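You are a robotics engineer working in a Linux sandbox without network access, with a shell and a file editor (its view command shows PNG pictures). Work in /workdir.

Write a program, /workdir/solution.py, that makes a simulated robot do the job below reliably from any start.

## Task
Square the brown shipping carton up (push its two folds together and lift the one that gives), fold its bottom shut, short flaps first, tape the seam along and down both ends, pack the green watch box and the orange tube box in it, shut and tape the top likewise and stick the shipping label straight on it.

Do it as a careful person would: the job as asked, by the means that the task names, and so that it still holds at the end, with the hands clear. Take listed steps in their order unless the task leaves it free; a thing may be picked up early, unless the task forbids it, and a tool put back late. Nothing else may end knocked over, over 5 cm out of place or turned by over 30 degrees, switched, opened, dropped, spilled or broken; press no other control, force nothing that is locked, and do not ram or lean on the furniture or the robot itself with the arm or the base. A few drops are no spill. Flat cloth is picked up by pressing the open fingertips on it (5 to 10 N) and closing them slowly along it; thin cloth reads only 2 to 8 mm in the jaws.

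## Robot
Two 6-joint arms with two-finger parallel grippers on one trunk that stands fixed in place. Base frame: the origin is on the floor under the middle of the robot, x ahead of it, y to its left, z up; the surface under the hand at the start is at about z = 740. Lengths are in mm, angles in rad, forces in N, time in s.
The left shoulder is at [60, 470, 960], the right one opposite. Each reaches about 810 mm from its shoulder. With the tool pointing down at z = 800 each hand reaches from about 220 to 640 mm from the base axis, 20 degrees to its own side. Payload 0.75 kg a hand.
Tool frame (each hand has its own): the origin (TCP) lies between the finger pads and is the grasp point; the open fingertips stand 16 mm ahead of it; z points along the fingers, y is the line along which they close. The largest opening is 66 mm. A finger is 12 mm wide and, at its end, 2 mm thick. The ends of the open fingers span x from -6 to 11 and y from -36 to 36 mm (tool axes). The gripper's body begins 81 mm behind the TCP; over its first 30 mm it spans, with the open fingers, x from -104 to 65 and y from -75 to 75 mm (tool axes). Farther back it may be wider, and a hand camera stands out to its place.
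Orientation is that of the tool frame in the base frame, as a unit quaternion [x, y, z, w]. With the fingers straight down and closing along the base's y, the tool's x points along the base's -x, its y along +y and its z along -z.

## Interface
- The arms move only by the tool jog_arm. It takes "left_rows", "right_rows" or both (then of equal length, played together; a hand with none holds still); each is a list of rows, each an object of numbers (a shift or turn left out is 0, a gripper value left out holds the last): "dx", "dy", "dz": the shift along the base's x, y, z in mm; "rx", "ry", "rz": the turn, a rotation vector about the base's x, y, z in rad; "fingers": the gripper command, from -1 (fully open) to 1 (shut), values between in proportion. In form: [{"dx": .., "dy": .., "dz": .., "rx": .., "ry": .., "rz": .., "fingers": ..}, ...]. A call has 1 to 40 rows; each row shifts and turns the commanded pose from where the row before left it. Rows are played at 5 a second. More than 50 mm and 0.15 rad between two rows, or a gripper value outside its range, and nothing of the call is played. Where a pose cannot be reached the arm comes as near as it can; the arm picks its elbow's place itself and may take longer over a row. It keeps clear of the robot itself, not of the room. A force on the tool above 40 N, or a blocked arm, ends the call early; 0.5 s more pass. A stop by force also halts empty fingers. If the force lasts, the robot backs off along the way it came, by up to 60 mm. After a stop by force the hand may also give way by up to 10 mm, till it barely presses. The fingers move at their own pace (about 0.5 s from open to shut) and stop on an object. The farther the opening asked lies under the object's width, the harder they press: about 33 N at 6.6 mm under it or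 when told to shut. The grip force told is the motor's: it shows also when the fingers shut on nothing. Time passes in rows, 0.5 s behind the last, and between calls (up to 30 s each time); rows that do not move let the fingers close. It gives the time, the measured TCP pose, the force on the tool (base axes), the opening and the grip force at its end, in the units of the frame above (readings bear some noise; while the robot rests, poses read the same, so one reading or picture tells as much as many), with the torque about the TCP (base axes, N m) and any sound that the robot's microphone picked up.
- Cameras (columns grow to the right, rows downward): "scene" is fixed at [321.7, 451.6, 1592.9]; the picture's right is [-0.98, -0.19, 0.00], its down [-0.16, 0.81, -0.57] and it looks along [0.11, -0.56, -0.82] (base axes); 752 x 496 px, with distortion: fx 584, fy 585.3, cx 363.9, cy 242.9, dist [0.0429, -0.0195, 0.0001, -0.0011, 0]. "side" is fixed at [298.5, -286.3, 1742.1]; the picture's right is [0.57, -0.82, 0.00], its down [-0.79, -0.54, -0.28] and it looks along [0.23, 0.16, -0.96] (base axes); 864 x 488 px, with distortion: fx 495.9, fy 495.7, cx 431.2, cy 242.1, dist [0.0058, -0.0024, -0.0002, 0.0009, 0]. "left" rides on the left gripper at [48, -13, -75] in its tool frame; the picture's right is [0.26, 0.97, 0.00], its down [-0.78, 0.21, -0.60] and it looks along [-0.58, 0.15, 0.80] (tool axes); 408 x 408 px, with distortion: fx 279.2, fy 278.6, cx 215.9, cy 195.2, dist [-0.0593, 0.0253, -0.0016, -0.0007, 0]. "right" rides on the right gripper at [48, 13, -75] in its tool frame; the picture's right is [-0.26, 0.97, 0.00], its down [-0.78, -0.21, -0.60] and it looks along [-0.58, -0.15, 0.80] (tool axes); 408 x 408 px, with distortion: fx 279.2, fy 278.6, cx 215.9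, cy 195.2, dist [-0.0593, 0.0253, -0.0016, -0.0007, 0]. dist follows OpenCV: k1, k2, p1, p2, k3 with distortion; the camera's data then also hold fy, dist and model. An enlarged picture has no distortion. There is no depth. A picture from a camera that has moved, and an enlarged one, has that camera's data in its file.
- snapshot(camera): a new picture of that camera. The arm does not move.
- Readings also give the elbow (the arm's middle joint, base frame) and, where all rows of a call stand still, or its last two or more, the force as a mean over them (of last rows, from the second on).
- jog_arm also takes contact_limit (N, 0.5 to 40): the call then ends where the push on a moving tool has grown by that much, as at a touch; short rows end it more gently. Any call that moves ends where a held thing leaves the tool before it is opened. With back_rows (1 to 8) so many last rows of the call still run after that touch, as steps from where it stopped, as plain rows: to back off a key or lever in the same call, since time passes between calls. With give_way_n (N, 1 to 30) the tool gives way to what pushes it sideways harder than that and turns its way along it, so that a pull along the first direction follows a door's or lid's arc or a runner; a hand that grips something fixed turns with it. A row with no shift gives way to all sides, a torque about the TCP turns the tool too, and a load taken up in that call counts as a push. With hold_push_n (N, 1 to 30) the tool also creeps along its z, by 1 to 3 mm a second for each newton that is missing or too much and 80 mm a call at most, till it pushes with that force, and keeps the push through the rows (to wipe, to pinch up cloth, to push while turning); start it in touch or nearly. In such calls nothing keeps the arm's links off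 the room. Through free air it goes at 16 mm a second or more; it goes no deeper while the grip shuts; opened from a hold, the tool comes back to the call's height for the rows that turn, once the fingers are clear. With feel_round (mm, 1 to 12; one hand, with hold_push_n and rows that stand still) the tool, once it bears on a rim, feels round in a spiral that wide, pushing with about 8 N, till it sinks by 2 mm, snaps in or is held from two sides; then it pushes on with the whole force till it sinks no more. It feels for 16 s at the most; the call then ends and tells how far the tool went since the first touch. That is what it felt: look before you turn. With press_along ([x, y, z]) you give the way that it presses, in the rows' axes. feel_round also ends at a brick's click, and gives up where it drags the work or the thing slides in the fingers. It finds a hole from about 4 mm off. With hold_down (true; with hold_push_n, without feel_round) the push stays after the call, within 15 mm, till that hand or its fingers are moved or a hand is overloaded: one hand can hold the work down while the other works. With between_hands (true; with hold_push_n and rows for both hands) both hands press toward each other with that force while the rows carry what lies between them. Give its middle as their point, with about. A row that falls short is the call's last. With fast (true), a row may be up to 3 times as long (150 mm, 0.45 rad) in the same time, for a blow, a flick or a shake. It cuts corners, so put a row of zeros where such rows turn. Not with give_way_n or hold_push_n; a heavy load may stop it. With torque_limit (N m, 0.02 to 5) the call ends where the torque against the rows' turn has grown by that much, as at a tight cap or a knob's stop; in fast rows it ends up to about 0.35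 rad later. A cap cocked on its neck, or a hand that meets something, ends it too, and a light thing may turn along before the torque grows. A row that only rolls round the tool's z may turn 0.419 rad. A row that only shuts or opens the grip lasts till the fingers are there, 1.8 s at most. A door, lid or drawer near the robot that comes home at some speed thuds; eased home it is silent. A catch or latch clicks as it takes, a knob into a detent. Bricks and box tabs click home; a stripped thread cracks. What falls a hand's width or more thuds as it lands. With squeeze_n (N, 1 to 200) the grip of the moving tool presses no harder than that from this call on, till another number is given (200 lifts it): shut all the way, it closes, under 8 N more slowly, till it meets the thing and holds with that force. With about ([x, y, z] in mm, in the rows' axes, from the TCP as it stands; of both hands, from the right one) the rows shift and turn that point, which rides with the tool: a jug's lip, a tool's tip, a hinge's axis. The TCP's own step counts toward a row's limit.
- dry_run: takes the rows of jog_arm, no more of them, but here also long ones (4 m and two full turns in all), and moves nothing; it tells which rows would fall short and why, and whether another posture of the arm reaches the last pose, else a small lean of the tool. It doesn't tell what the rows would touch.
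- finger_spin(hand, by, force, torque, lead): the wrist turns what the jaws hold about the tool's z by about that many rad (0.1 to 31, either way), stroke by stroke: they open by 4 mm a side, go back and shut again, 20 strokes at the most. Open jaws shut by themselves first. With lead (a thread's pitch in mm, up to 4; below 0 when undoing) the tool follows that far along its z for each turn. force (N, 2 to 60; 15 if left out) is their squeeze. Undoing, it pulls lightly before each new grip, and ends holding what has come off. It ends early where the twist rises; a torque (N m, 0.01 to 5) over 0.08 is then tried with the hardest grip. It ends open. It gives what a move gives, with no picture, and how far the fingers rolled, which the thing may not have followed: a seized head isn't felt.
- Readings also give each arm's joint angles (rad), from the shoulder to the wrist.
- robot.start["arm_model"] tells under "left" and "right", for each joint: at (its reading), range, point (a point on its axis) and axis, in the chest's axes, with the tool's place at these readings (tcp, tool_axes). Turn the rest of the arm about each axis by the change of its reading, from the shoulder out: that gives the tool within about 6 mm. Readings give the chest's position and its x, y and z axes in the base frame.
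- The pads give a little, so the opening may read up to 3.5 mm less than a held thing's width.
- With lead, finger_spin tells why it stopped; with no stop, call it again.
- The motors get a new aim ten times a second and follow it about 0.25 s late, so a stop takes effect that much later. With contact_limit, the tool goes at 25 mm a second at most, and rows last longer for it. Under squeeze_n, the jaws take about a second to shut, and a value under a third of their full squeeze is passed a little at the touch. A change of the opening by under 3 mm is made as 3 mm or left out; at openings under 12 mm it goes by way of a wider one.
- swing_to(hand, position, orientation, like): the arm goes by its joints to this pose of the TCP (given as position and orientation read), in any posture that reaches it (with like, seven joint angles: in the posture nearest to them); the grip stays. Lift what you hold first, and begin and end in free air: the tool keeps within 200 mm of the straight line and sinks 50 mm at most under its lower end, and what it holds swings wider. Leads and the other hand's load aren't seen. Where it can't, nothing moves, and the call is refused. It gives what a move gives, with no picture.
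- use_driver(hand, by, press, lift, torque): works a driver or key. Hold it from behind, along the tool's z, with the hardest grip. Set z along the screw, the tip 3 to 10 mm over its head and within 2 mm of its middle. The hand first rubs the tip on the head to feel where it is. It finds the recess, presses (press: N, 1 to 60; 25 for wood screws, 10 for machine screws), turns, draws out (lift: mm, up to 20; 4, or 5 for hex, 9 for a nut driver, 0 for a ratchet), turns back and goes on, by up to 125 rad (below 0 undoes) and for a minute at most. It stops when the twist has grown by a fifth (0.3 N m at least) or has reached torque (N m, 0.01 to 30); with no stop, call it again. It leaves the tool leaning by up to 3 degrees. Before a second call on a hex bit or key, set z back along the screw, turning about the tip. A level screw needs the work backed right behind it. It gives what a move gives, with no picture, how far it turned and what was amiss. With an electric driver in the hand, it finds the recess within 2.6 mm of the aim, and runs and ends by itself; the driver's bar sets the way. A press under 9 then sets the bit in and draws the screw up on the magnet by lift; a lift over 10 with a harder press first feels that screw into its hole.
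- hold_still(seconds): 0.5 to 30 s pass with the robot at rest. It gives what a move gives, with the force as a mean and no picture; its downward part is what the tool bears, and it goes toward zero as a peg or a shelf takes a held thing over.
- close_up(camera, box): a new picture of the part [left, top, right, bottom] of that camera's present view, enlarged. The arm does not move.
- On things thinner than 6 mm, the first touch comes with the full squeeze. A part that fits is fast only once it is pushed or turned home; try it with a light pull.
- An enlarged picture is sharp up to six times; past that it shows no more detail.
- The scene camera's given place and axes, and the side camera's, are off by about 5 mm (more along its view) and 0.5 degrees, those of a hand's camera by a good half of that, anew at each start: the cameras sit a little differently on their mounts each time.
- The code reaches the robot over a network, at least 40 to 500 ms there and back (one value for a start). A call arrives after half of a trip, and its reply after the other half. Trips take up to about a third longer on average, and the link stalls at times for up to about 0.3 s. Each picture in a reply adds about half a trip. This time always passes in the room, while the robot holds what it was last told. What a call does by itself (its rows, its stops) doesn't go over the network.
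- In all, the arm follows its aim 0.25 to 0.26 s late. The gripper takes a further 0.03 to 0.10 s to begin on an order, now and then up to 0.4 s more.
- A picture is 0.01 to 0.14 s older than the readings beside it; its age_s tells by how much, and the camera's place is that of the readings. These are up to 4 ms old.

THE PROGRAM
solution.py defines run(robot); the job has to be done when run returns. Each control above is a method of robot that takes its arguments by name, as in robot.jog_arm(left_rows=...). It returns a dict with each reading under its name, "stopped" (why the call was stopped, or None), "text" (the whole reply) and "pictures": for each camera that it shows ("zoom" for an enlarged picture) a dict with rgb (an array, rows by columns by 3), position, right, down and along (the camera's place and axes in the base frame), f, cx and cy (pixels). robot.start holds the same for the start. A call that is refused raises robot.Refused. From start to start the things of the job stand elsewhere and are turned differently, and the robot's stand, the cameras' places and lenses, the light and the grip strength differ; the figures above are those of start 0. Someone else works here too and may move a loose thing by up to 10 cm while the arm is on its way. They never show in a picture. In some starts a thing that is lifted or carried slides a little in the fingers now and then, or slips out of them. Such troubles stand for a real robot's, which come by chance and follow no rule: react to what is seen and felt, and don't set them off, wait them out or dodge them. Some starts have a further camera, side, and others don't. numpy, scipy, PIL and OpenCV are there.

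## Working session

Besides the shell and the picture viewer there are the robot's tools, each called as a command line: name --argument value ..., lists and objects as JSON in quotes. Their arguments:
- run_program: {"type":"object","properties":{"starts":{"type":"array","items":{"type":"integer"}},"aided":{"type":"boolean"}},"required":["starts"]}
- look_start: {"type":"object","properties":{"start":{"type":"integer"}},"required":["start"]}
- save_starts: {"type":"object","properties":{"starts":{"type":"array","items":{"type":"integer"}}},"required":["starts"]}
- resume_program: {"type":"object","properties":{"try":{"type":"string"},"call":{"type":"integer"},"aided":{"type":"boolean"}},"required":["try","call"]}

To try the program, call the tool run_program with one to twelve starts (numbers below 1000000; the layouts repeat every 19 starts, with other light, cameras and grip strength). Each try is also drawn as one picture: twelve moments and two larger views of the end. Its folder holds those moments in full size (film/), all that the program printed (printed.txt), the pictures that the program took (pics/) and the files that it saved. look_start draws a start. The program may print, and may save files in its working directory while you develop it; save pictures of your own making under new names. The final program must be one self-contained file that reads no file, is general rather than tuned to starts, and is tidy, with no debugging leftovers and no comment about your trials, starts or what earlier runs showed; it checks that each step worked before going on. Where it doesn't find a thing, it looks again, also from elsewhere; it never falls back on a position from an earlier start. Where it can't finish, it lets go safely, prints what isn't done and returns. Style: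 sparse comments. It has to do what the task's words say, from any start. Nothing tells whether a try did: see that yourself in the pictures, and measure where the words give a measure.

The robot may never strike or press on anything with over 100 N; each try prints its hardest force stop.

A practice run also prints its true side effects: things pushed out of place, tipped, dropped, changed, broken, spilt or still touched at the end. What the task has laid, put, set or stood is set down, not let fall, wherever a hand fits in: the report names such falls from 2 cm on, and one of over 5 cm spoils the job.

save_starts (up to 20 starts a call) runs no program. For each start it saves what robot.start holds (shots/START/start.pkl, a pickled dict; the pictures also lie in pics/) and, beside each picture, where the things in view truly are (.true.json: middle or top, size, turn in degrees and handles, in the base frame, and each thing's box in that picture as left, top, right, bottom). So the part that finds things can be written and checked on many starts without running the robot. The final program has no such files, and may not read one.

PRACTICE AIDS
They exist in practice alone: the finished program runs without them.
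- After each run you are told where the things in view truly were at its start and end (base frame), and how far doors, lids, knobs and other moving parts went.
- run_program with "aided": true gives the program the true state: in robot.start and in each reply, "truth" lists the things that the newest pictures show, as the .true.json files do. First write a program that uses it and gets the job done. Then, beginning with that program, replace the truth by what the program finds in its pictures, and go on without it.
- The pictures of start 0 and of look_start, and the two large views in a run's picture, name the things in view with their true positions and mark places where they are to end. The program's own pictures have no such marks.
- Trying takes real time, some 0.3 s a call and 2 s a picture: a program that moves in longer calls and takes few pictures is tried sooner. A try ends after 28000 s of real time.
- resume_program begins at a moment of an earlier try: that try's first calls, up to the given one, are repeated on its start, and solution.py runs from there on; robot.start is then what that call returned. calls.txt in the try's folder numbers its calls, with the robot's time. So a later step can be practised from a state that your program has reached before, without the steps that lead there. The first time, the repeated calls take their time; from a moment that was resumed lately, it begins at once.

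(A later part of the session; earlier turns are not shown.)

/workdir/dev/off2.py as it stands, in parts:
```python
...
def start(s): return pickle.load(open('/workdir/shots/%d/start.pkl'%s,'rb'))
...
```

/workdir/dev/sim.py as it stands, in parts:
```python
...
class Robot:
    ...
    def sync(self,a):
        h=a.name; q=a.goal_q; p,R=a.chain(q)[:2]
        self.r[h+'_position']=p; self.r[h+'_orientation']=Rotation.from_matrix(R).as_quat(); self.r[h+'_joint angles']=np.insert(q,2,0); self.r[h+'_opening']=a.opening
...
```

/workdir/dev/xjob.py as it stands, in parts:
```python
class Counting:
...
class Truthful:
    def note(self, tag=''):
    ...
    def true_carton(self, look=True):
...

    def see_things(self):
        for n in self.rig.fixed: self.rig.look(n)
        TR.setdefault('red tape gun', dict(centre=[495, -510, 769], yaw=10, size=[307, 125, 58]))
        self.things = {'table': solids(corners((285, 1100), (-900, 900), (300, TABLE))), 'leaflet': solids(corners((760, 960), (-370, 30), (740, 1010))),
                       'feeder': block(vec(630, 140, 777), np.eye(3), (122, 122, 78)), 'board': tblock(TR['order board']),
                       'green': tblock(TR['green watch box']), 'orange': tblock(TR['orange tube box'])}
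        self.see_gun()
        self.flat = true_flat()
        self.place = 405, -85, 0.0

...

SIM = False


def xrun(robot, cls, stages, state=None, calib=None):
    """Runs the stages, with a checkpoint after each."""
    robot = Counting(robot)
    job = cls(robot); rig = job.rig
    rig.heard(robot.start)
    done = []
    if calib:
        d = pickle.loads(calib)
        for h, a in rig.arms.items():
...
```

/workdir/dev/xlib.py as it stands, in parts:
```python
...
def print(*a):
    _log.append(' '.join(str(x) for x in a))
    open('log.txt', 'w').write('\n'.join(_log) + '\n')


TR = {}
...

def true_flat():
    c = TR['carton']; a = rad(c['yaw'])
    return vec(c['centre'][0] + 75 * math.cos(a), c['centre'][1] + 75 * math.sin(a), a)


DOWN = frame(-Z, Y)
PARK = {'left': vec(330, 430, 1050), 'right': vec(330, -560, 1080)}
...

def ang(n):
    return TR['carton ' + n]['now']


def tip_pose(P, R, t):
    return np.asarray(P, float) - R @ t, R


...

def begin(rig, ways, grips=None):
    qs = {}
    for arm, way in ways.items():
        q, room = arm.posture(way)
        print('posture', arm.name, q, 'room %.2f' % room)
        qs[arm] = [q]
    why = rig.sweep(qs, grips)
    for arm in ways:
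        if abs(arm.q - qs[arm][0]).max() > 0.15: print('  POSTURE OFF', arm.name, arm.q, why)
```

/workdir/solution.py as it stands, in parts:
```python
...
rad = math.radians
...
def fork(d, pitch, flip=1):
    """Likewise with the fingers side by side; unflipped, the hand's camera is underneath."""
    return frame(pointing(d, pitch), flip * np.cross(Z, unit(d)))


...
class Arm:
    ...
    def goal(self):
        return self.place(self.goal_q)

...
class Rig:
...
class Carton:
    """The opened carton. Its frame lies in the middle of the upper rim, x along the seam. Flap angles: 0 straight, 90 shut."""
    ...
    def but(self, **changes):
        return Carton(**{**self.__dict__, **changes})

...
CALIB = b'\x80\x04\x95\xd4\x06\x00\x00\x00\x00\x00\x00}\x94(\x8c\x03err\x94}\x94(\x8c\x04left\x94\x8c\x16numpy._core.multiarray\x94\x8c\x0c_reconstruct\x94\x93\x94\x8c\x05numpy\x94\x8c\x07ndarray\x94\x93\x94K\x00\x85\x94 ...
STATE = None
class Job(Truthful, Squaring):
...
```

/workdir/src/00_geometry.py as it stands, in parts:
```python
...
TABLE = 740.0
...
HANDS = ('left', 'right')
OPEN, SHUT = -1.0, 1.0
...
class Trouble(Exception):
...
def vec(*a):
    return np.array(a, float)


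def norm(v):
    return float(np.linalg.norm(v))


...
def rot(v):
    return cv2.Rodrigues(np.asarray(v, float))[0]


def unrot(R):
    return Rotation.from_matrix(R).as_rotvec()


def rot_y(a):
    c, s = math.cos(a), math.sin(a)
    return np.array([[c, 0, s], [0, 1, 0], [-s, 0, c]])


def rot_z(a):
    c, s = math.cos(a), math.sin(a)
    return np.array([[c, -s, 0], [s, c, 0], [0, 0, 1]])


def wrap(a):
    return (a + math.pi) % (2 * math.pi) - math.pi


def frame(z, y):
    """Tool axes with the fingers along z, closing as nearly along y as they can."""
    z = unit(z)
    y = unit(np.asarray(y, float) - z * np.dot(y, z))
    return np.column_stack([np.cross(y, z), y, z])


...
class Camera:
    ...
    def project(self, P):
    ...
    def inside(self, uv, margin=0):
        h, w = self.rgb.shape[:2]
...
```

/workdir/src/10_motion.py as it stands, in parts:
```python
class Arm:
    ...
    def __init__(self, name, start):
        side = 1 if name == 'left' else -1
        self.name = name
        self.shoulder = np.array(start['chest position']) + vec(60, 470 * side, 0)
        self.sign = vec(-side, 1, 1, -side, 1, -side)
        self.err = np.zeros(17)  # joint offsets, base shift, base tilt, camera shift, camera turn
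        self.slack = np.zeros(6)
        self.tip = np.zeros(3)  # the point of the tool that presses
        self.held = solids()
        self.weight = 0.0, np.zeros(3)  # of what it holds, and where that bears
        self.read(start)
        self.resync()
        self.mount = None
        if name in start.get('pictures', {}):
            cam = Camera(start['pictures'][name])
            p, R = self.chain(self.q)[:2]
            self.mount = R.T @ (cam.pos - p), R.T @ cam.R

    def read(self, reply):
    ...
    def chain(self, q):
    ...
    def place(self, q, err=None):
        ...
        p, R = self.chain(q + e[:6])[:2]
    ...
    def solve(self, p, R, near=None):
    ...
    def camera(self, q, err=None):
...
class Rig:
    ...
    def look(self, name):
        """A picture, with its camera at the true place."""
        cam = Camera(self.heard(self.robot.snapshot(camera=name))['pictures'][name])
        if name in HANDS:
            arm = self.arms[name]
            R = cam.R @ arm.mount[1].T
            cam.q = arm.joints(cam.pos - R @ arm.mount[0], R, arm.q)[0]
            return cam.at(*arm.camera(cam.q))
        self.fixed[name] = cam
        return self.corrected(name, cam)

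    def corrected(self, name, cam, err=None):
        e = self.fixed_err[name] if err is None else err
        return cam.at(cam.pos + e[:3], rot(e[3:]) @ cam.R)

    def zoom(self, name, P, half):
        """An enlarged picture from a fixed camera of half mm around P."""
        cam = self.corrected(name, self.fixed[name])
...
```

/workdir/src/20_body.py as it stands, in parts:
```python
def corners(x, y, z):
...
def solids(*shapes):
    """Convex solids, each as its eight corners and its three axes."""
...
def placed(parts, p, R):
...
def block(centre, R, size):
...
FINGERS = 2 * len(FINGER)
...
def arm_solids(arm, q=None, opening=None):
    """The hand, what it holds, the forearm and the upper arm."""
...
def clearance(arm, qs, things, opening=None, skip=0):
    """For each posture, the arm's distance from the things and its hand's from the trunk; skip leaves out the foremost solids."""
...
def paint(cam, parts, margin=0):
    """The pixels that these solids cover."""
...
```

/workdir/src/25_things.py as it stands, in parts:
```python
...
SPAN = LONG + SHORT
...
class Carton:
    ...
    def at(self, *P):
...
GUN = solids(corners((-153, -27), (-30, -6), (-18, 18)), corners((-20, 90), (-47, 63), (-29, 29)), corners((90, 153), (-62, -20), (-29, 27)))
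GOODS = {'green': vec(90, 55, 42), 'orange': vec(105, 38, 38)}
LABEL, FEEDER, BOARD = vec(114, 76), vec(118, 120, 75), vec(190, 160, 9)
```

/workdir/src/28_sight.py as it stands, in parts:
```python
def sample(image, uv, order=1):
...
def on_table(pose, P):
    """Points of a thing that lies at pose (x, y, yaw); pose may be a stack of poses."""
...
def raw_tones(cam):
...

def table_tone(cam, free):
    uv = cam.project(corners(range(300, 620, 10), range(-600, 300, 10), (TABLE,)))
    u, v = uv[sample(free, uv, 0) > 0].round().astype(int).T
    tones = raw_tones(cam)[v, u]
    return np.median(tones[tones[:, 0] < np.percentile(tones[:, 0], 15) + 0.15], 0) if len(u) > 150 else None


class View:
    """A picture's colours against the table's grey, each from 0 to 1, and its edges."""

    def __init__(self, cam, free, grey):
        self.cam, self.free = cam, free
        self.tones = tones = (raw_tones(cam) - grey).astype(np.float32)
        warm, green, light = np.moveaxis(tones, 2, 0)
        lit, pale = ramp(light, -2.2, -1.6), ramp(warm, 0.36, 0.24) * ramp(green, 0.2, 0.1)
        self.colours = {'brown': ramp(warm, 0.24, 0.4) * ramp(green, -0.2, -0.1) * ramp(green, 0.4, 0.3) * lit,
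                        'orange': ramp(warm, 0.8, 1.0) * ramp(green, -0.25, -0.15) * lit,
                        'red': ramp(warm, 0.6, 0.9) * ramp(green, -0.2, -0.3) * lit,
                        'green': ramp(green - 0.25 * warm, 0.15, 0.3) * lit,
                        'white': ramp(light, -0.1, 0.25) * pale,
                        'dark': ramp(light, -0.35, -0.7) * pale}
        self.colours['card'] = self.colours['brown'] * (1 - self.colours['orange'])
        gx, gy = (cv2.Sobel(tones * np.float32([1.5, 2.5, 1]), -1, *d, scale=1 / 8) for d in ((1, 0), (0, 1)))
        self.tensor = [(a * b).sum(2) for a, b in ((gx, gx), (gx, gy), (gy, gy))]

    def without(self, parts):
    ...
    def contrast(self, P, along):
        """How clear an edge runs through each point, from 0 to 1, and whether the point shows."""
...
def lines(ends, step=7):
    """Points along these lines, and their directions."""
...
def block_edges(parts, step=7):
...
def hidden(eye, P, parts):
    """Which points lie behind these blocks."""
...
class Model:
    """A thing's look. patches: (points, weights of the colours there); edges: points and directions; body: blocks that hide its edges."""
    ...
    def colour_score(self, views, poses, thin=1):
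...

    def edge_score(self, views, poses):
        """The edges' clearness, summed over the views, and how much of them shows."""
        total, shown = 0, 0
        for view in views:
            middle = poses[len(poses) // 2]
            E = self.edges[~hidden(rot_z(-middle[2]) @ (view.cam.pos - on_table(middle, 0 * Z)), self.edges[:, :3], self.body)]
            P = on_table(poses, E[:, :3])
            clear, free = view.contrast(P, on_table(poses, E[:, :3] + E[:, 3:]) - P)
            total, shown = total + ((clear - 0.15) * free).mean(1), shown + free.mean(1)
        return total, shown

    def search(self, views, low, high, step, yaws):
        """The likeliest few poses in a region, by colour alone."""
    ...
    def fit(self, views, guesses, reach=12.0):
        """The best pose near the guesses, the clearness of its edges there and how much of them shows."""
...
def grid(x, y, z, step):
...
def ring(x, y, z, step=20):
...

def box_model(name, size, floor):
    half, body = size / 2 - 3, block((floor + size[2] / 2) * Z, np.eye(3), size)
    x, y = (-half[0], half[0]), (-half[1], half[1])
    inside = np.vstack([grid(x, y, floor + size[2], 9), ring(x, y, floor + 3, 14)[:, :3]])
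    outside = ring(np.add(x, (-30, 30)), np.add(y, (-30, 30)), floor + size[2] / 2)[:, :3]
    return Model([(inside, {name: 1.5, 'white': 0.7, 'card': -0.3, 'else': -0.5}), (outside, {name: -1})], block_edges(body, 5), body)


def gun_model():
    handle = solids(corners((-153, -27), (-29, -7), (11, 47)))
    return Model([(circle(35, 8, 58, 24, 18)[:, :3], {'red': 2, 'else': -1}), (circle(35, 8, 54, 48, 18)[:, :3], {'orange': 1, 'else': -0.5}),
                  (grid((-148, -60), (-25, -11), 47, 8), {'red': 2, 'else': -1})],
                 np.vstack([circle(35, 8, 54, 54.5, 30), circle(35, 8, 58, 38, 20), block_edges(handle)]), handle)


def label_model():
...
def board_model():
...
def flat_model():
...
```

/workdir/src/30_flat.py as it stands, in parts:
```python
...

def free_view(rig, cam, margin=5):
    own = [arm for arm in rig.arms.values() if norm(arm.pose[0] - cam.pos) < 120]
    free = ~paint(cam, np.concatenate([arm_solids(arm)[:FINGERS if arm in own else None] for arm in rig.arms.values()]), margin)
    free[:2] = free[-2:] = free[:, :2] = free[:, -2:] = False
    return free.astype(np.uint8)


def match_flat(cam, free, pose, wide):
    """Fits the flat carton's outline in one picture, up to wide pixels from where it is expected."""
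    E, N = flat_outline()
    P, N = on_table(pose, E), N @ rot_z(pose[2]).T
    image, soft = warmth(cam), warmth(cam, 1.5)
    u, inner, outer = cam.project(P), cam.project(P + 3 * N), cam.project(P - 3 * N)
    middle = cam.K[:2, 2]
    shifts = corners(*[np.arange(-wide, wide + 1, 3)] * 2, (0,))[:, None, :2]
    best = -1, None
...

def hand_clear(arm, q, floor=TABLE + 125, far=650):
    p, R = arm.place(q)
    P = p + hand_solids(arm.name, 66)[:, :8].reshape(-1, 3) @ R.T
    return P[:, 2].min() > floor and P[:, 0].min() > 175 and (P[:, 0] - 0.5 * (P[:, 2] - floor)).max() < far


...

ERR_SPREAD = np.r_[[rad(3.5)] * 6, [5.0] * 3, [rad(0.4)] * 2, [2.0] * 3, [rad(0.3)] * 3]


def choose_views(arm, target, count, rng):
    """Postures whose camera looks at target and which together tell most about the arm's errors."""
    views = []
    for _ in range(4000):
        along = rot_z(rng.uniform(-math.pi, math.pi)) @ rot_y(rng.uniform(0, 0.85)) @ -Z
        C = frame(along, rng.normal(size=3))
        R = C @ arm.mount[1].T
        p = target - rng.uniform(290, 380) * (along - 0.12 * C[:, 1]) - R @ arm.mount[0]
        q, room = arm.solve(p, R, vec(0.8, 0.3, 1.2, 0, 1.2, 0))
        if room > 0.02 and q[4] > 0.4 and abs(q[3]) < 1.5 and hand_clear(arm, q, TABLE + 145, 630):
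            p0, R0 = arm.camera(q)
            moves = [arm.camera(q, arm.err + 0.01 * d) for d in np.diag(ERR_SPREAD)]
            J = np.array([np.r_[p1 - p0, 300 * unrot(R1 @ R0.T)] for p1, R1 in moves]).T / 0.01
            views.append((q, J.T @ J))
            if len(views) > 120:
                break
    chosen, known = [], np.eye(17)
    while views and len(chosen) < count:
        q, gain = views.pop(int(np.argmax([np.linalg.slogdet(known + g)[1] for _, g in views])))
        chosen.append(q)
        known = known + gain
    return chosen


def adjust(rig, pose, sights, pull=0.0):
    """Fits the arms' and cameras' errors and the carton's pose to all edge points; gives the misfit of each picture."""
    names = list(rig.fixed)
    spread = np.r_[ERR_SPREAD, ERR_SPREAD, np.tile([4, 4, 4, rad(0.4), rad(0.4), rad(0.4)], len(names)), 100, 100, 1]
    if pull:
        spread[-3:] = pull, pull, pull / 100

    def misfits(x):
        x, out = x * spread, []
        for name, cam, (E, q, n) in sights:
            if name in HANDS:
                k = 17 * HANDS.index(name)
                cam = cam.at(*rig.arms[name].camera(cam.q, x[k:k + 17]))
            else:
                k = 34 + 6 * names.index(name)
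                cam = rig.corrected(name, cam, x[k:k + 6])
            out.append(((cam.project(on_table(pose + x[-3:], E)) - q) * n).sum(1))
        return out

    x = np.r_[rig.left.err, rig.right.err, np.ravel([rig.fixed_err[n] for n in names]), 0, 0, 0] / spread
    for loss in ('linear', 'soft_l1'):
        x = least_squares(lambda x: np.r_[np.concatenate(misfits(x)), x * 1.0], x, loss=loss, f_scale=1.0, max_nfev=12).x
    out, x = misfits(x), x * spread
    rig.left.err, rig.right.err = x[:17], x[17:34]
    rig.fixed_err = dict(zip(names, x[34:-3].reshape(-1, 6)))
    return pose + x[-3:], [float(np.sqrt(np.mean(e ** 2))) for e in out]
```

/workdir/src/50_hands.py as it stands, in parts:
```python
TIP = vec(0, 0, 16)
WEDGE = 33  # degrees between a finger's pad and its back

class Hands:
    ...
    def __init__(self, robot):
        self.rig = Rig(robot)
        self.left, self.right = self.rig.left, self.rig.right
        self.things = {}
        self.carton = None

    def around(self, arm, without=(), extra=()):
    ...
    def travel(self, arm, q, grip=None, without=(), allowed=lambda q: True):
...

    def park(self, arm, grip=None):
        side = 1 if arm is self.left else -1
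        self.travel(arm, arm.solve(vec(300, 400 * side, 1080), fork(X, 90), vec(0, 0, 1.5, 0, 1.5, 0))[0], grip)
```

View /workdir/v/a.png

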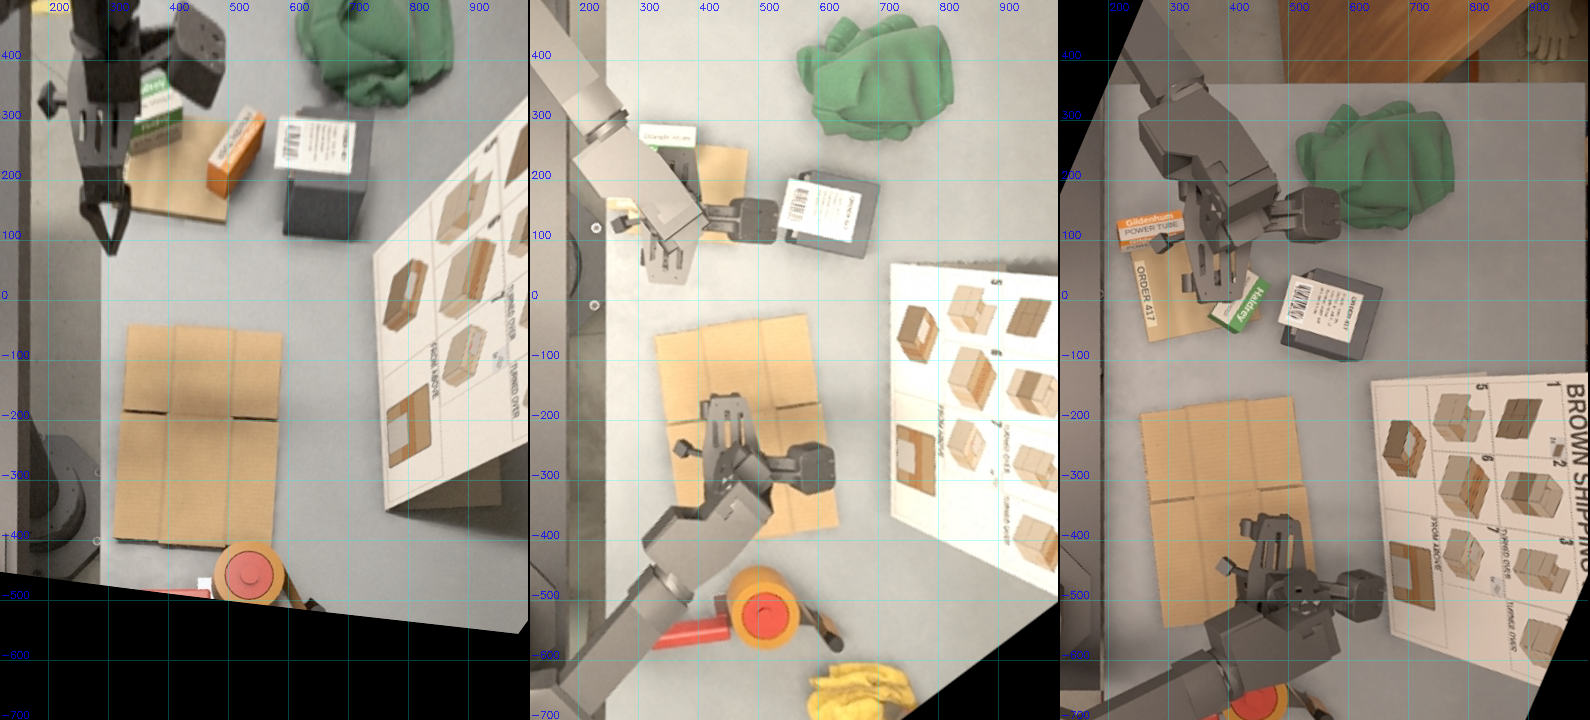

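```bash
cd /workdir; python3 - <<'E'
p='src/28_sight.py'; s=open(p).read()
a=s.index("def table_tone"); b=s.index("class View")
s=s[:a]+'''def table_tone(cam, free):
    uv = cam.project(corners(range(300, 620, 6), range(-600, 300, 6), (TABLE,)))
    u, v = uv[sample(free, uv, 0) > 0].round().astype(int).T
    tones = raw_tones(cam)[v, u] if len(u) > 150 else raw_tones(cam)[free > 0]
    return np.median(tones[tones[:, 0] < np.percentile(tones[:, 0], 15) + 0.15], 0)


'''+s[b:]
a=s.index("def box_model"); b=s.index("def gun_model")
s=s[:a]+'''def box_model(name, floor=BOARD[2]):
    """Its top is printed: half in its colour, half in white."""
    (x, y, _), top = GOODS[name] / 2, floor + GOODS[name][2]
    body = block((floor + top) / 2 * Z, np.eye(3), GOODS[name])
    return Model([(grid((3 - x, x - 3), (5, y - 2), top, 5), {name: 1.6, 'else': -0.6}),
                  (grid((3 - x, x - 3), (2 - y, -2), top, 7), {'white': 0.5, name: -1, 'card': -1, 'dark': -0.5, 'else': 0.2}),
                  (ring((-x - 28, x + 28), (-y - 28, y + 28), (floor + top) / 2)[:, :3], {name: -1})], block_edges(body, 5), body)


def leaflet_model():
    (low, a), (high, b), half = (-96, 0), (80, 265), 210
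    face = np.array([(low + t * (high - low), y, t * b) for t in np.linspace(0.04, 0.8, 5) for y in np.linspace(6 - half, half - 6, 12)])
    beside = np.vstack([face[::12] - 22 * Y, face[11::12] + 22 * Y, face[:12] * (1, 1, 0) - 25 * X])
    rim = [(high, half, b), (low, half, a), (low, -half, a), (high, -half, b)]
    return Model([(face, {'white': 2, 'else': -1}), (beside, {'white': -1})], lines(zip(rim, rim[1:]), 12))


'''+s[b:]
open(p,'w').write(s)

p='src/25_things.py'; s=open(p).read()
s+='''LEAFLET = solids(*[corners((x, 97), (-210, 210), (0, z)) for x, z in ((-96, 50), (-63, 120), (-17, 190), (30, 265))])
'''
open(p,'w').write(s)

p='src/30_flat.py'; s=open(p).read()
a=s.index("def free_view"); b=s.index("def match_flat")
s=s[:a]+'''def free_view(rig, cam, margin=5):
    """The pixels that the arms, and what they hold, leave free."""
    parts = [arm_solids(arm) for arm in rig.arms.values()]
    parts = [np.delete(p, np.r_[FINGERS:FINGERS + 5, -2, -1], 0) if norm(arm.pose[0] - cam.pos) < 120 else p for arm, p in zip(rig.arms.values(), parts)]
    free = ~paint(cam, np.concatenate(parts), margin)
    free[:2] = free[-2:] = free[:, :2] = free[:, -2:] = False
    return free.astype(np.uint8)


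'''+s[b:]
a=s.index("def hand_clear"); b=s.index("ERR_SPREAD")
s=s[:a]+s[b:]
a=s.index("def choose_views"); b=s.index("def adjust")
s=s[:a]+'''def view_postures(arm, target, distance, rng, count=150):
    """Postures in which the hand's camera looks down at target."""
    found = []
    for _ in range(30 * count):
        along = rot_z(rng.uniform(-math.pi, math.pi)) @ rot_y(0.85 * rng.uniform() ** 0.7) @ -Z
        C = frame(along, rng.normal(size=3))
        R = C @ arm.mount[1].T
        q, room = arm.solve(target - rng.uniform(0.87, 1.13) * distance * (along - 0.12 * C[:, 1]) - R @ arm.mount[0], R, vec(0.8, 0.3, 1.2, 0, 1.2, 0))
        if room > 0.02 and q[4] > 0.4 and abs(q[3]) < 1.5:
            found.append(q)
            if len(found) == count:
                break
    return found


def telling_views(arm, postures, count):
    """Those postures that together tell most about the arm's errors."""
    views, chosen, known = [], [], np.eye(17)
    for q in postures:
        p0, R0 = arm.camera(q)
        moves = [arm.camera(q, arm.err + 0.01 * d) for d in np.diag(ERR_SPREAD)]
        J = np.array([np.r_[p1 - p0, 300 * unrot(R1 @ R0.T)] for p1, R1 in moves]).T / 0.01
        views.append((q, J.T @ J))
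    while views and len(chosen) < count:
        q, gain = views.pop(int(np.argmax([np.linalg.slogdet(known + g)[1] for _, g in views])))
        chosen.append(q)
        known = known + gain
    return chosen


'''+s[b:]
open(p,'w').write(s)
E
cat > src/55_survey.py <<'E'


# How each thing looks, the region in which it is sought, the step of the search and the yaws.
SOUGHT = {'flat': (flat_model(), (280, -520), (640, 120), 20, np.arange(0, 180, 8)),
          'leaflet': (leaflet_model(), (650, -520), (960, 120), 20, np.arange(-30, 31, 6)),
          'gun': (gun_model(), (280, -780), (620, -250), 12, np.arange(-40, 41, 8)),
          'label': (label_model(), (440, -160), (720, 360), 10, np.arange(-48, 49, 8)),
          'green': (box_model('green'), (210, -130), (600, 420), 9, np.arange(0, 360, 15)),
          'orange': (box_model('orange'), (210, -130), (600, 420), 8, np.arange(0, 360, 15)),
          'board': (board_model(), (270, -60), (540, 360), 15, np.arange(-40, 41, 8))}
SHAPES = {'flat': block(6 * Z, np.eye(3), (SPAN, 258, 12)), 'leaflet': LEAFLET, 'gun': placed(GUN, 29 * Z, np.eye(3)),
          'label': block(vec(26, 0, FEEDER[2] / 2), np.eye(3), FEEDER), 'board': block(BOARD[2] / 2 * Z, np.eye(3), BOARD),
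          **{name: block((BOARD[2] + size[2] / 2) * Z, np.eye(3), size) for name, size in GOODS.items()}}


class Surveying(Hands):
    def view(self, name, P=None, half=0):
        cam = self.rig.zoom(name, P, half) if half and name not in HANDS else self.rig.look(name)
        free = free_view(self.rig, cam)
        if name not in self.grey:
            self.grey[name] = table_tone(cam, free)
        return View(cam, free, self.grey[name])

    def share(self, name, points, postures={}):
        """How many of the points a camera would see."""
        rig = self.rig
        if name in HANDS:
            arm = rig.arms[name]
            cam = arm.lens.at(*arm.camera(postures.get(arm, arm.q)))
        else:
            cam = rig.corrected(name, rig.fixed[name])
        parts = np.concatenate([in_sight(arm, cam, postures.get(arm, arm.q)) for arm in rig.arms.values()])
        return np.mean(cam.inside(cam.project(points), 5) & ~hidden(cam.pos, points, parts))

    def views(self, points, least=0.25):
        """Pictures from all cameras that see enough of these points."""
        middle = points.mean(0)
        half = np.linalg.norm(points - middle, axis=1).max() + 70
        near = [h for h in HANDS if norm(self.rig.arms[h].point - middle) < 520]
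        return [self.view(name, middle, half) for name in [*self.rig.fixed, *near] if self.share(name, points) >= least]

    def watch(self, arm, points, distance, anew=False):
        """Takes the hand to where its camera sees the points and the arm hides few of them from the fixed cameras."""
        postures = view_postures(arm, points.mean(0), distance, self.rng) + [arm.goal_q] * (not anew)
        ways = np.array([norm((q - arm.goal_q) * (3, 3, 2, 1, 1.5, 0.7)) for q in postures])
        picks = np.argsort(abs(ways - 2.5 * anew))[:50]
        gap = clearance(arm, [postures[i] for i in picks], self.around(arm), 66)
        worth = {i: sum((1.5 if name == arm.name else 1) * self.share(name, points, {arm: postures[i]}) for name in (arm.name, *self.rig.fixed))
                 - 0.12 * abs(ways[i] - 2.5 * anew) for i in picks[gap > 35]}
        if worth and ways[max(worth, key=worth.get)]:
            self.travel(arm, postures[max(worth, key=worth.get)], None if len(arm.held) else OPEN)

    def lay(self, name, pose):
        self.poses[name] = pose
        self.things[name] = placed(SHAPES[name], on_table(pose, 0 * Z), rot_z(pose[2]))

    def match(self, name, views, near=None):
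        """The thing's pose in these pictures, first sought near its last place, or None."""
        model, low, high, step, yaws = SOUGHT[name]
        others = np.concatenate([solids()] + [self.things[n] for n in self.poses if n != name and n in self.things and (n != 'board') and (name not in GOODS or n not in GOODS)])
        views = [view.without(others) for view in views]
        for wide in [False] * (near is not None) + [True]:
            guesses = model.search(views, low, high, step, np.radians(yaws)) if wide else [near]
            if name == 'flat' and wide:
                guesses = [guesses[0], guesses[0] + (0, 0, math.pi)]
            pose, clear, shown = model.fit(views, guesses, 1.5 * step)
            like = model.resemblance(views, pose)
            self.matched(name, views, pose, clear, shown, like)
            if clear > 0.3 and shown > 0.4 and like > 0.5:
                return vec(*pose[:2], wrap(pose[2]))
        return None

    def matched(self, *found):
        pass

    def find(self, name, arm, distance=340):
        """Looks for a thing from where the hands are, and then from elsewhere."""
        _, low, high, _, _ = SOUGHT[name]
        for attempt in range(4):
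            if name in self.poses and attempt < 2:
                points = self.things[name][:, :8].reshape(-1, 3)
                points = np.vstack([points, (points + points.mean(0)) / 2])
            else:
                points, distance = grid(*(np.array([low, high]).T * 0.8 + np.add(low, high)[:, None] * 0.1), TABLE + 30, 70), 430
            if attempt:
                self.watch(arm, points, distance, attempt > 1)
            pose = self.match(name, self.views(points), self.poses.get(name))
            if pose is not None:
                self.lay(name, pose)
                return pose
        raise Trouble('the %s is not to be seen' % name)

    def calibrate(self):
        """Finds the arms' and cameras' errors from pictures of the flat carton."""
        rig = self.rig

        def sight(name, pose, wide):
            cam = self.view(name, on_table(pose, 0 * Z), 270).cam
            found = match_flat(cam, free_view(rig, cam), pose, wide)
            return [(name, cam if name in HANDS else rig.corrected(name, cam, -rig.fixed_err[name]), found)] if found else []

        def fixed_fit():
            for arm in (self.left, self.right):
                self.watch(arm, on_table(self.poses['flat'], grid((-170, 170), (-120, 120), 5, 60)), 430) if arm is self.right else self.park(arm)
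            views = [self.view(name) for name in rig.fixed]
            return views, self.match('flat', views, self.poses['flat'])

        pose = self.poses['flat']
        for _ in range(3):
            sights = [s for name in rig.fixed for s in sight(name, pose, 18)]
            for arm, side in ((self.left, 1), (self.right, -1)):
                target = on_table(pose, side * np.clip(-200 - side * pose[1], 0, 100) * np.sign(math.sin(pose[2])) * X)
                postures = view_postures(arm, target, 335, self.rng)
                self.park(self.right if arm is self.left else self.left)
                postures = telling_views(arm, [q for q, gap in zip(postures, clearance(arm, postures, self.around(arm), 66)) if gap > 40], 6)
                while postures:
                    self.travel(arm, postures.pop(int(np.argmin([abs(q - arm.goal_q).sum() for q in postures]))), OPEN)
                    sights += sight(arm.name, pose, 48)
            self.watch(self.right, on_table(pose, grid((-170, 170), (-120, 120), 5, 60)), 430)
            now = self.match('flat', [self.view(name) for name in rig.fixed], pose)
            if now is not None and norm((now - pose) * (1, 1, 200)) > 12:
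                pose = now
            elif min(sum(name == hand for name, _, _ in sights) for hand in HANDS) >= 4:
                pose, misfit = self.adjust(pose, sights)
                if max(misfit) < 1.5:
                    return self.lay('flat', pose)
        raise Trouble('the arms could not be measured against the cameras')

    def adjust(self, pose, sights):
        return adjust(self.rig, pose, sights)

    def survey(self):
        rig, left, right = self.rig, self.left, self.right
        self.things = {'table': solids(corners((180, 1100), (-900, 900), (300, TABLE))), 'unseen': solids(corners((180, 1100), (-900, 900), (TABLE, TABLE + 90))),
                       'leaflet': solids(corners((620, 1100), (-700, 300), (TABLE, TABLE + 265)))}
        work = grid((300, 620), (-420, 20), TABLE, 64)
        self.park(left)
        for attempt in range(3):
            self.watch(right, work, 430, attempt > 0)
            views = [self.view(name) for name in rig.fixed]
            for name in ('leaflet', 'flat'):
                pose = self.match(name, views)
                if pose is not None:
                    self.lay(name, pose)
            if 'flat' in self.poses:
                break
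        else:
            raise Trouble('the flat carton is not to be seen')
        self.calibrate()
        self.watch(right, grid((320, 600), (-680, -400), TABLE + 30, 70), 400)
        self.watch(left, grid((280, 640), (-20, 300), TABLE + 30, 70), 430)
        views = [self.view(name) for name in (*rig.fixed, *HANDS)]
        for name in ('gun', 'label', 'green', 'orange', 'board'):
            pose = self.match(name, views)
            self.lay(name, self.find(name, right if name == 'gun' else left) if pose is None else pose)
        self.edge = table_edge([view.without(np.concatenate([self.things[name] for name in self.poses])) for view in views])
        del self.things['unseen']
E
python3 - <<'E'
p='/workdir/src/30_flat.py'; s=open(p).read()
a=s.index("def free_view"); b=s.index("def match_flat")
s=s[:a]+'''def in_sight(arm, cam, q):
    """The arm's solids that can come into this camera's picture."""
    parts = arm_solids(arm, q)
    return np.delete(parts, np.r_[FINGERS:FINGERS + 5, -2, -1], 0) if norm(arm.place(q)[0] - cam.pos) < 120 else parts


def free_view(rig, cam, margin=5):
    free = ~paint(cam, np.concatenate([in_sight(arm, cam, arm.q) for arm in rig.arms.values()]), margin)
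    free[:2] = free[-2:] = free[:, :2] = free[:, -2:] = False
    return free.astype(np.uint8)


def table_edge(views):
    xs = np.arange(165, 345, 1.0)
    P = corners(xs, range(-600, 340, 8), (TABLE,)).reshape(len(xs), -1, 3)
    return xs[sum((clear * free).sum(1) for clear, free in (view.contrast(P, Y) for view in views)).argmax()]


'''+s[b:]
open(p,'w').write(s)
p='/workdir/src/28_sight.py'; s=open(p).read()
s=s.replace('''    def edge_score(self''','''    def resemblance(self, views, pose):
        """The share of the best possible colour score that the thing reaches, where it shows."""
        best = sum((max(0, *[w for name, w in weights.items() if name != 'else']) + weights.get('else', 0))
                   * sample(view.free, view.cam.project(on_table(pose, P)), 0).mean() for P, weights in self.patches for view in views)
        return self.colour_score(views, pose[None])[0] / max(best, 0.05)

    def edge_score(self''')
open(p,'w').write(s)
p='/workdir/src/10_motion.py'; s=open(p).read()
s=s.replace('''        self.mount = None
        if name in start.get('pictures', {}):
            cam = Camera(start['pictures'][name])
            p, R = self.chain(self.q)[:2]
            self.mount = R.T @ (cam.pos - p), R.T @ cam.R
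''','''        if name in start.get('pictures', {}):
            self.lens = Camera(start['pictures'][name])
            p, R = self.chain(self.q)[:2]
            self.mount = R.T @ (self.lens.pos - p), R.T @ self.lens.R
''')
s=s.replace('''        self.fixed[name] = cam
        return self.corrected(name, cam)

    def corrected(self, name, cam, err=None):
        e = self.fixed_err[name] if err is None else err
        return cam.at(cam.pos + e[:3], rot(e[3:]) @ cam.R)
''','''        return self.corrected(name, cam)

    def corrected(self, name, cam, err=None):
        e, given = self.fixed_err[name] if err is None else err, getattr(cam, 'given', cam)
        cam = cam.at(given.pos + e[:3], rot(e[3:]) @ given.R)
        cam.given = given
        return cam
''')
open(p,'w').write(s)
p='/workdir/src/50_hands.py'; s=open(p).read()
s=s.replace('''        self.things = {}
''','''        self.things, self.poses, self.grey = {}, {}, {}
        self.rng = np.random.default_rng(0)
''')
open(p,'w').write(s)
p='/workdir/src/55_survey.py'; s=open(p).read()
s=s.replace("[(name, cam if name in HANDS else rig.corrected(name, cam, -rig.fixed_err[name]), found)]","[(name, cam, found)]")
a=s.index("        def fixed_fit"); b=s.index("        pose = self.poses['flat']\n        for _ in range(3)")
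s=s[:a]+s[b:]
open(p,'w').write(s)
E
python3 -c "
from PIL import Image; import glob
print({Image.open(f).size for f in glob.glob('/workdir/runs/052*/pics/*zoom*.png')})"; ls runs/052*/ runs/052*/pics | head -30; cat runs/052*/pics/*zoom*.json | head -c 700
```

```text
{(752, 497), (864, 486)}
runs/052_start0/:
calls.txt
ck43.pkl
ck44.pkl
ck45.pkl
ck46.pkl
ck47.pkl
ck48.pkl
film
film.png
log.txt
pics
printed.txt
solution.py

runs/052_start0/pics:
489_scene.json
489_scene.png
519_zoom.json
519_zoom.png
520_zoom.json
520_zoom.png
531_scene.json
531_scene.png
550_zoom.json
550_zoom.png
553_zoom.json
553_zoom.png
556_zoom.json
556_zoom.png
{"position": [321.7, 451.6, 1592.9], "right": [-0.9815, -0.1913, 0.0], "down": [-0.1574, 0.8075, -0.5684], "along": [0.1087, -0.5579, -0.8227], "f": 1170.7, "cx": 328.7, "cy": 253.2, "age_s": 0.078}{"position": [298.5, -286.3, 1742.1], "right": [0.5678, -0.8232, 0.0], "down": [-0.7893, -0.5444, -0.2838], "along": [0.2336, 0.1611, -0.9589], "f": 1176.6, "cx": 608.0, "cy": 170.9, "age_s": 0.043}{"position": [321.7, 451.6, 1592.9], "right": [-0.9815, -0.1913, 0.0], "down": [-0.1574, 0.8075, -0.5684], "along": [0.1087, -0.5579, -0.8227], "f": 1645.4, "cx": 318.0, "cy": 229.9, "age_s": 0.094}{"position": [321.7, 451.6, 1592.9], "right": [-0.9815, -0.1913, 0.0], "down": [-0.1574, 0.8075, -0.5684],
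```

```bash
cd /workdir; python3 - <<'E'
p='src/50_hands.py'; s=open(p).read()
a=s.index("    def park(self")
s=s[:a]+'''    def share(self, name, points, postures={}):
        """How many of the points a camera would see."""
        rig = self.rig
        if name in HANDS:
            arm = rig.arms[name]
            cam = arm.lens.at(*arm.camera(postures.get(arm, arm.q)))
        else:
            cam = rig.corrected(name, rig.fixed[name])
        parts = np.concatenate([in_sight(arm, cam, postures.get(arm, arm.q)) for arm in rig.arms.values()])
        return np.mean(cam.inside(cam.project(points), 5) & ~hidden(cam.pos, points, parts))

    def park(self, arm, grip=None):
        """Out of the other arm's way and of the fixed cameras' sight."""
        side = 1 if arm is self.left else -1
        postures = [arm.solve(vec(x, y * side, z), fork(X, 90), vec(0, 0, 1.5, 0, 1.5, 0))[0]
                    for x, y, z in ((300, 380, 1080), (260, 300, 1120), (300, 560, 1080), (240, 700, 1100))]
        worth = [sum(self.share(name, WORK, {arm: q}) for name in self.rig.fixed) - 0.04 * i for i, q in enumerate(postures)]
        q = postures[np.argmax(worth)]
        if abs(q - arm.goal_q).max() > 0.01:
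            self.travel(arm, q, grip)
'''
s=s.replace("WEDGE = 33","WORK = grid((300, 580), (-380, 20), TABLE + 40, 57)\nWEDGE = 33")
open(p,'w').write(s)
p='src/55_survey.py'; s=open(p).read()
a=s.index("    def share(self"); b=s.index("    def views(self")
s=s[:a]+s[b:]
s=s.replace("        work = grid((300, 620), (-420, 20), TABLE, 64)\n","").replace("self.watch(right, work,","self.watch(right, WORK,")
open(p,'w').write(s)

p='dev/xlib.py'; s=open(p).read()
a=s.index("TR = {}"); b=s.index("def true_flat")
s=s[:a]+'''TR, RAW, GAUGE = {}, {}, [np.zeros(3), 0.0]
_heard = Rig.heard


def gauged(t):
    R = rot_z(GAUGE[1]); t = dict(t)
    for k in ('centre', 'pivot'):
        if k in t: t[k] = R @ vec(*t[k]) + GAUGE[0]
    if 'handles' in t: t['handles'] = [R @ vec(*h) + GAUGE[0] for h in t['handles']]
    if 'axis' in t: t['axis'] = R @ vec(*t['axis'])
    if 'yaw' in t: t['yaw'] = t['yaw'] + math.degrees(GAUGE[1])
    return t


def heard(self, r):
    for t in (r.get('truth') or []):
        n = t['name'].replace('brown shipping ', ''); RAW[n] = t; TR[n] = gauged(t)
    if 'left_position' in r:
        self.last = r
        self.calls = getattr(self, 'calls', 0) + 1
        extra = [l for l in r['text'].split('\\n') if not l.startswith(('left_', 'right_', 'chest', 'time_s', 'left joints', 'right joints', 'truth', 'stops so far'))]
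        if any(extra) and self.calls > 1:
            print('  NOTE', ' / '.join(extra)[:200])
    return _heard(self, r)


Rig.heard = heard


def show(rig, arm, tag=''):
    p, R = arm.pose
    print(tag, arm.name[0], 't=%.0f' % rig.last['time_s'], p, 'lag', arm.goal[0] - p, 'a%.1f' % np.degrees(norm(unrot(R @ arm.goal[1].T))), 'F', arm.force, 'op', arm.opening)


'''+s[b:]
a=s.index("DOWN = frame"); b=s.index("def ang(n)")
s=s[:a]+s[b:]
a=s.index("def tip_pose"); b=s.index("QNEAR")
s=s[:a]+s[b:]
a=s.index("def begin(")
s=s[:a]
s=s.replace('''    c = TR['carton']; a = rad(c['yaw'])
''','''    if 'carton' not in TR:
        a = rad(TR['carton left wall']['yaw']) if 0 else math.atan2(*(TR['carton back wall']['centre'] - TR['carton left wall']['centre'])[1::-1])
        return vec(*(TR['carton left wall']['centre'][:2] + 105 * rot_z(a)[:2, 0]), a)
    c = TR['carton']; a = rad(c['yaw'])
''')
s+='''
NAMES = {'green': 'green watch box', 'orange': 'orange tube box', 'gun': 'red tape gun', 'label': 'shipping label', 'board': 'order board', 'leaflet': 'carton leaflet'}


def true_pose(name):
    try:
        if name == 'flat': return true_flat()
        t = TR[NAMES[name]]
        return vec(*t['centre'][:2], rad(t['yaw'] + 90 * (name in ('label', 'board', 'leaflet'))))
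    except KeyError:
        return None


def pack_views(views):
    return [dict(cam={k: v for k, v in v.cam.__dict__.items() if k not in ('rgb', 'given')}, png=cv2.imencode('.jpg', v.cam.rgb[..., ::-1], [1, 96])[1], free=np.packbits(v.free > 0), grey=v.grey) for v in views]
'''
open(p,'w').write(s)
p='src/28_sight.py'; s=open(p).read()
s=s.replace("self.cam, self.free = cam, free","self.cam, self.free, self.grey = cam, free, grey")
open(p,'w').write(s)

p='dev/xjob.py'; s=open(p).read()
a=s.index("    def see_things"); b=s.index("SIM = False")
s=s[:a]+'''    def dump(self, tag, views, **more):
        self.dumps = getattr(self, 'dumps', 0) + 1
        if not SIM: pickle.dump(dict(views=pack_views(views), TR=TR, things=self.things, poses=self.poses, **more), open('d%03d_%s.pkl' % (self.dumps, tag), 'wb'))

    def matched(self, name, views, pose, clear, shown, like):
        t = true_pose(name); sym = 180 if name in GOODS else 360
        print('  match %-7s' % name, np.round(pose[:2]).astype(int), '%4.0f' % np.degrees(pose[2]), 'views %d clear %.2f shown %.1f like %.2f' % (len(views), clear, shown, like),
              '' if t is None else 'err %s %.0f' % (np.round(pose[:2] - t[:2]).astype(int), (np.degrees(pose[2] - t[2]) + sym / 2) % sym - sym / 2))
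        self.dump(name, views, pose=pose)

    def adjust(self, pose, sights):
        pose, mis = super().adjust(pose, sights)
        print('  calib', [n[0] for n, _, _ in sights], np.round(mis, 1).tolist())
        if 'carton left wall' in TR or 'carton' in TR:
            GAUGE[:] = np.zeros(3), 0.0
            TR.update({n: gauged(t) for n, t in RAW.items()}); t = true_flat()
            GAUGE[1] = wrap(pose[2] - t[2]); GAUGE[0] = np.r_[pose[:2] - rot_z(GAUGE[1])[:2, :2] @ t[:2], 0]
            TR.update({n: gauged(t) for n, t in RAW.items()})
            print('  gauge', pose[:2] - t[:2], np.degrees(GAUGE[1]).round(2))
        return pose, mis

    def see_raised_flap(self):
        self.rig.look('scene')
        return true_flat(), (44 if SIM else -ang('back bottom flap'))

    def see_carton(self):
        c = self.true_carton()
        if c is None: raise Trouble('carton fell')
        c.upper = np.where(np.isnan(c.upper), self.carton.upper, c.upper); c.lower = np.where(np.isnan(c.lower), self.carton.lower, c.lower)
        self.carton = c.but(R=rot_z(math.atan2(c.R[1, 0], c.R[0, 0])))
        self.note('seen')


'''+s[b:]
a=s.index("def xrun")
s=s[:a]+'''def freeze(v):
    if isinstance(v, Carton): return ('Carton', v.__dict__)
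    if isinstance(v, Camera): return ('Camera', {k: x for k, x in v.__dict__.items() if k not in ('rgb', 'given')}, v.rgb.shape)
    if isinstance(v, Arm): return ('Arm', v.name)
    return v


def thaw(v, rig):
    if isinstance(v, tuple) and v and isinstance(v[0], str):
        if v[0] == 'Carton': return Carton(**v[1])
        if v[0] == 'Arm': return rig.arms[v[1]]
        if v[0] == 'Camera':
            cam = Camera.__new__(Camera); cam.__dict__.update(v[1]); cam.rgb = np.zeros(v[2], np.uint8); return cam
    return v


def xrun(robot, cls, stages, state=None):
    """Runs the stages, with a checkpoint after each."""
    if NO_SIDE and 'side' in robot.start.get('pictures', {}): del robot.start['pictures']['side']
    robot = Counting(robot)
    job = cls(robot); rig = job.rig
    done = []
    if state:
        d = pickle.loads(zlib.decompress(state))
        robot.n, done = d['n'], d['done']
        RAW.update(d['RAW']); GAUGE[:] = d['GAUGE']; TR.update({n: gauged(t) for n, t in RAW.items()})
        for h, a in rig.arms.items():
            a.__dict__.update({k: thaw(v, rig) for k, v in d['arms'][h].items()}); a.read(robot.start) if not SIM else None
        rig.fixed_err = d['fixed_err']; rig.fixed = {n: thaw(c, rig) for n, c in d['fixed'].items()}
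        for k, v in d['job'].items(): setattr(job, k, thaw(v, rig))
        if SIM:
            for a in rig.arms.values(): robot.robot.sync(a)
    rig.heard(robot.start)
    for i, name in enumerate(stages):
        if i < len(done): continue
        print('==', i, name, 't=%.0f' % rig.last['time_s'], 'calls', robot.n, 'cpu %.0f' % time.process_time())
        try:
            eval('job.' + name + ('' if name.endswith(')') else '()'))
        except Trouble as e:
            print('TROUBLE', e); job.note('trouble')
            if SIM: raise
            return job
        done.append(name)
        plain = {k: freeze(v) for k, v in job.__dict__.items() if k not in ('rig', 'left', 'right', 'shots', 'asked')}
        d = dict(n=robot.n, done=done, RAW=RAW, GAUGE=GAUGE, arms={h: {k: freeze(v) for k, v in a.__dict__.items()} for h, a in rig.arms.items()}, fixed_err=rig.fixed_err, job=plain,
                 fixed={n: freeze(c) for n, c in rig.fixed.items()})
        open('ck%02d.pkl' % i, 'wb').write(zlib.compress(pickle.dumps(d)))
    print('== end t=%.0f' % rig.last['time_s'], 'calls', robot.n, 'cpu %.0f' % time.process_time())
    return job
'''
s=s.replace("SIM = False","SIM = NO_SIDE = False")
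open(p,'w').write(s)
E
cat > dev/mk.sh <<'E'
#!/bin/bash
# mk.sh [run-dir-prefix stage]   (embeds the checkpoint after that stage)
cd /workdir; cat src/[0-8]*.py dev/xlib.py dev/xjob.py > solution.py
python3 - "$@" >> solution.py <<'P'
import sys,glob,pickle,zlib
a=sys.argv[1:]
if len(a)>1:
    d=sorted(glob.glob('/workdir/runs/%s'%a[0]) or glob.glob('/workdir/runs/%s*'%a[0]))[-1]; b=open(d+'/ck%02d.pkl'%int(a[1]),'rb').read()
    print('STATE =',repr(b)); s=pickle.loads(zlib.decompress(b)); sys.stderr.write('resume %s call %d after %s\n'%(d.split('/')[-1],s['n'],s['done'][-1]))
else: print('STATE = None')
P
cat dev/exp.py >> solution.py; python3 -m py_compile solution.py
E
cat > dev/exp.py <<'E'
class Job(Truthful, Surveying, Squaring):
    def report(self):
        print('edge', self.edge)


STAGES = ['survey', 'report']


def run(robot):
    xrun(robot, Job, STAGES, STATE)
E
cat > dev/lg <<'E'
#!/bin/bash
# lg [run prefix] [grep pattern]
r=${1:-$(ls /workdir/runs | tail -1 | cut -c1-3)}
for d in $(ls -dv /workdir/runs/${r}*); do echo "#### $(basename $d)"; grep -E "${2:-.}" $d/log.txt; grep -A12 Traceback $d/printed.txt | tail -8; done
E
dev/mk.sh
```

```text
(no output)
```

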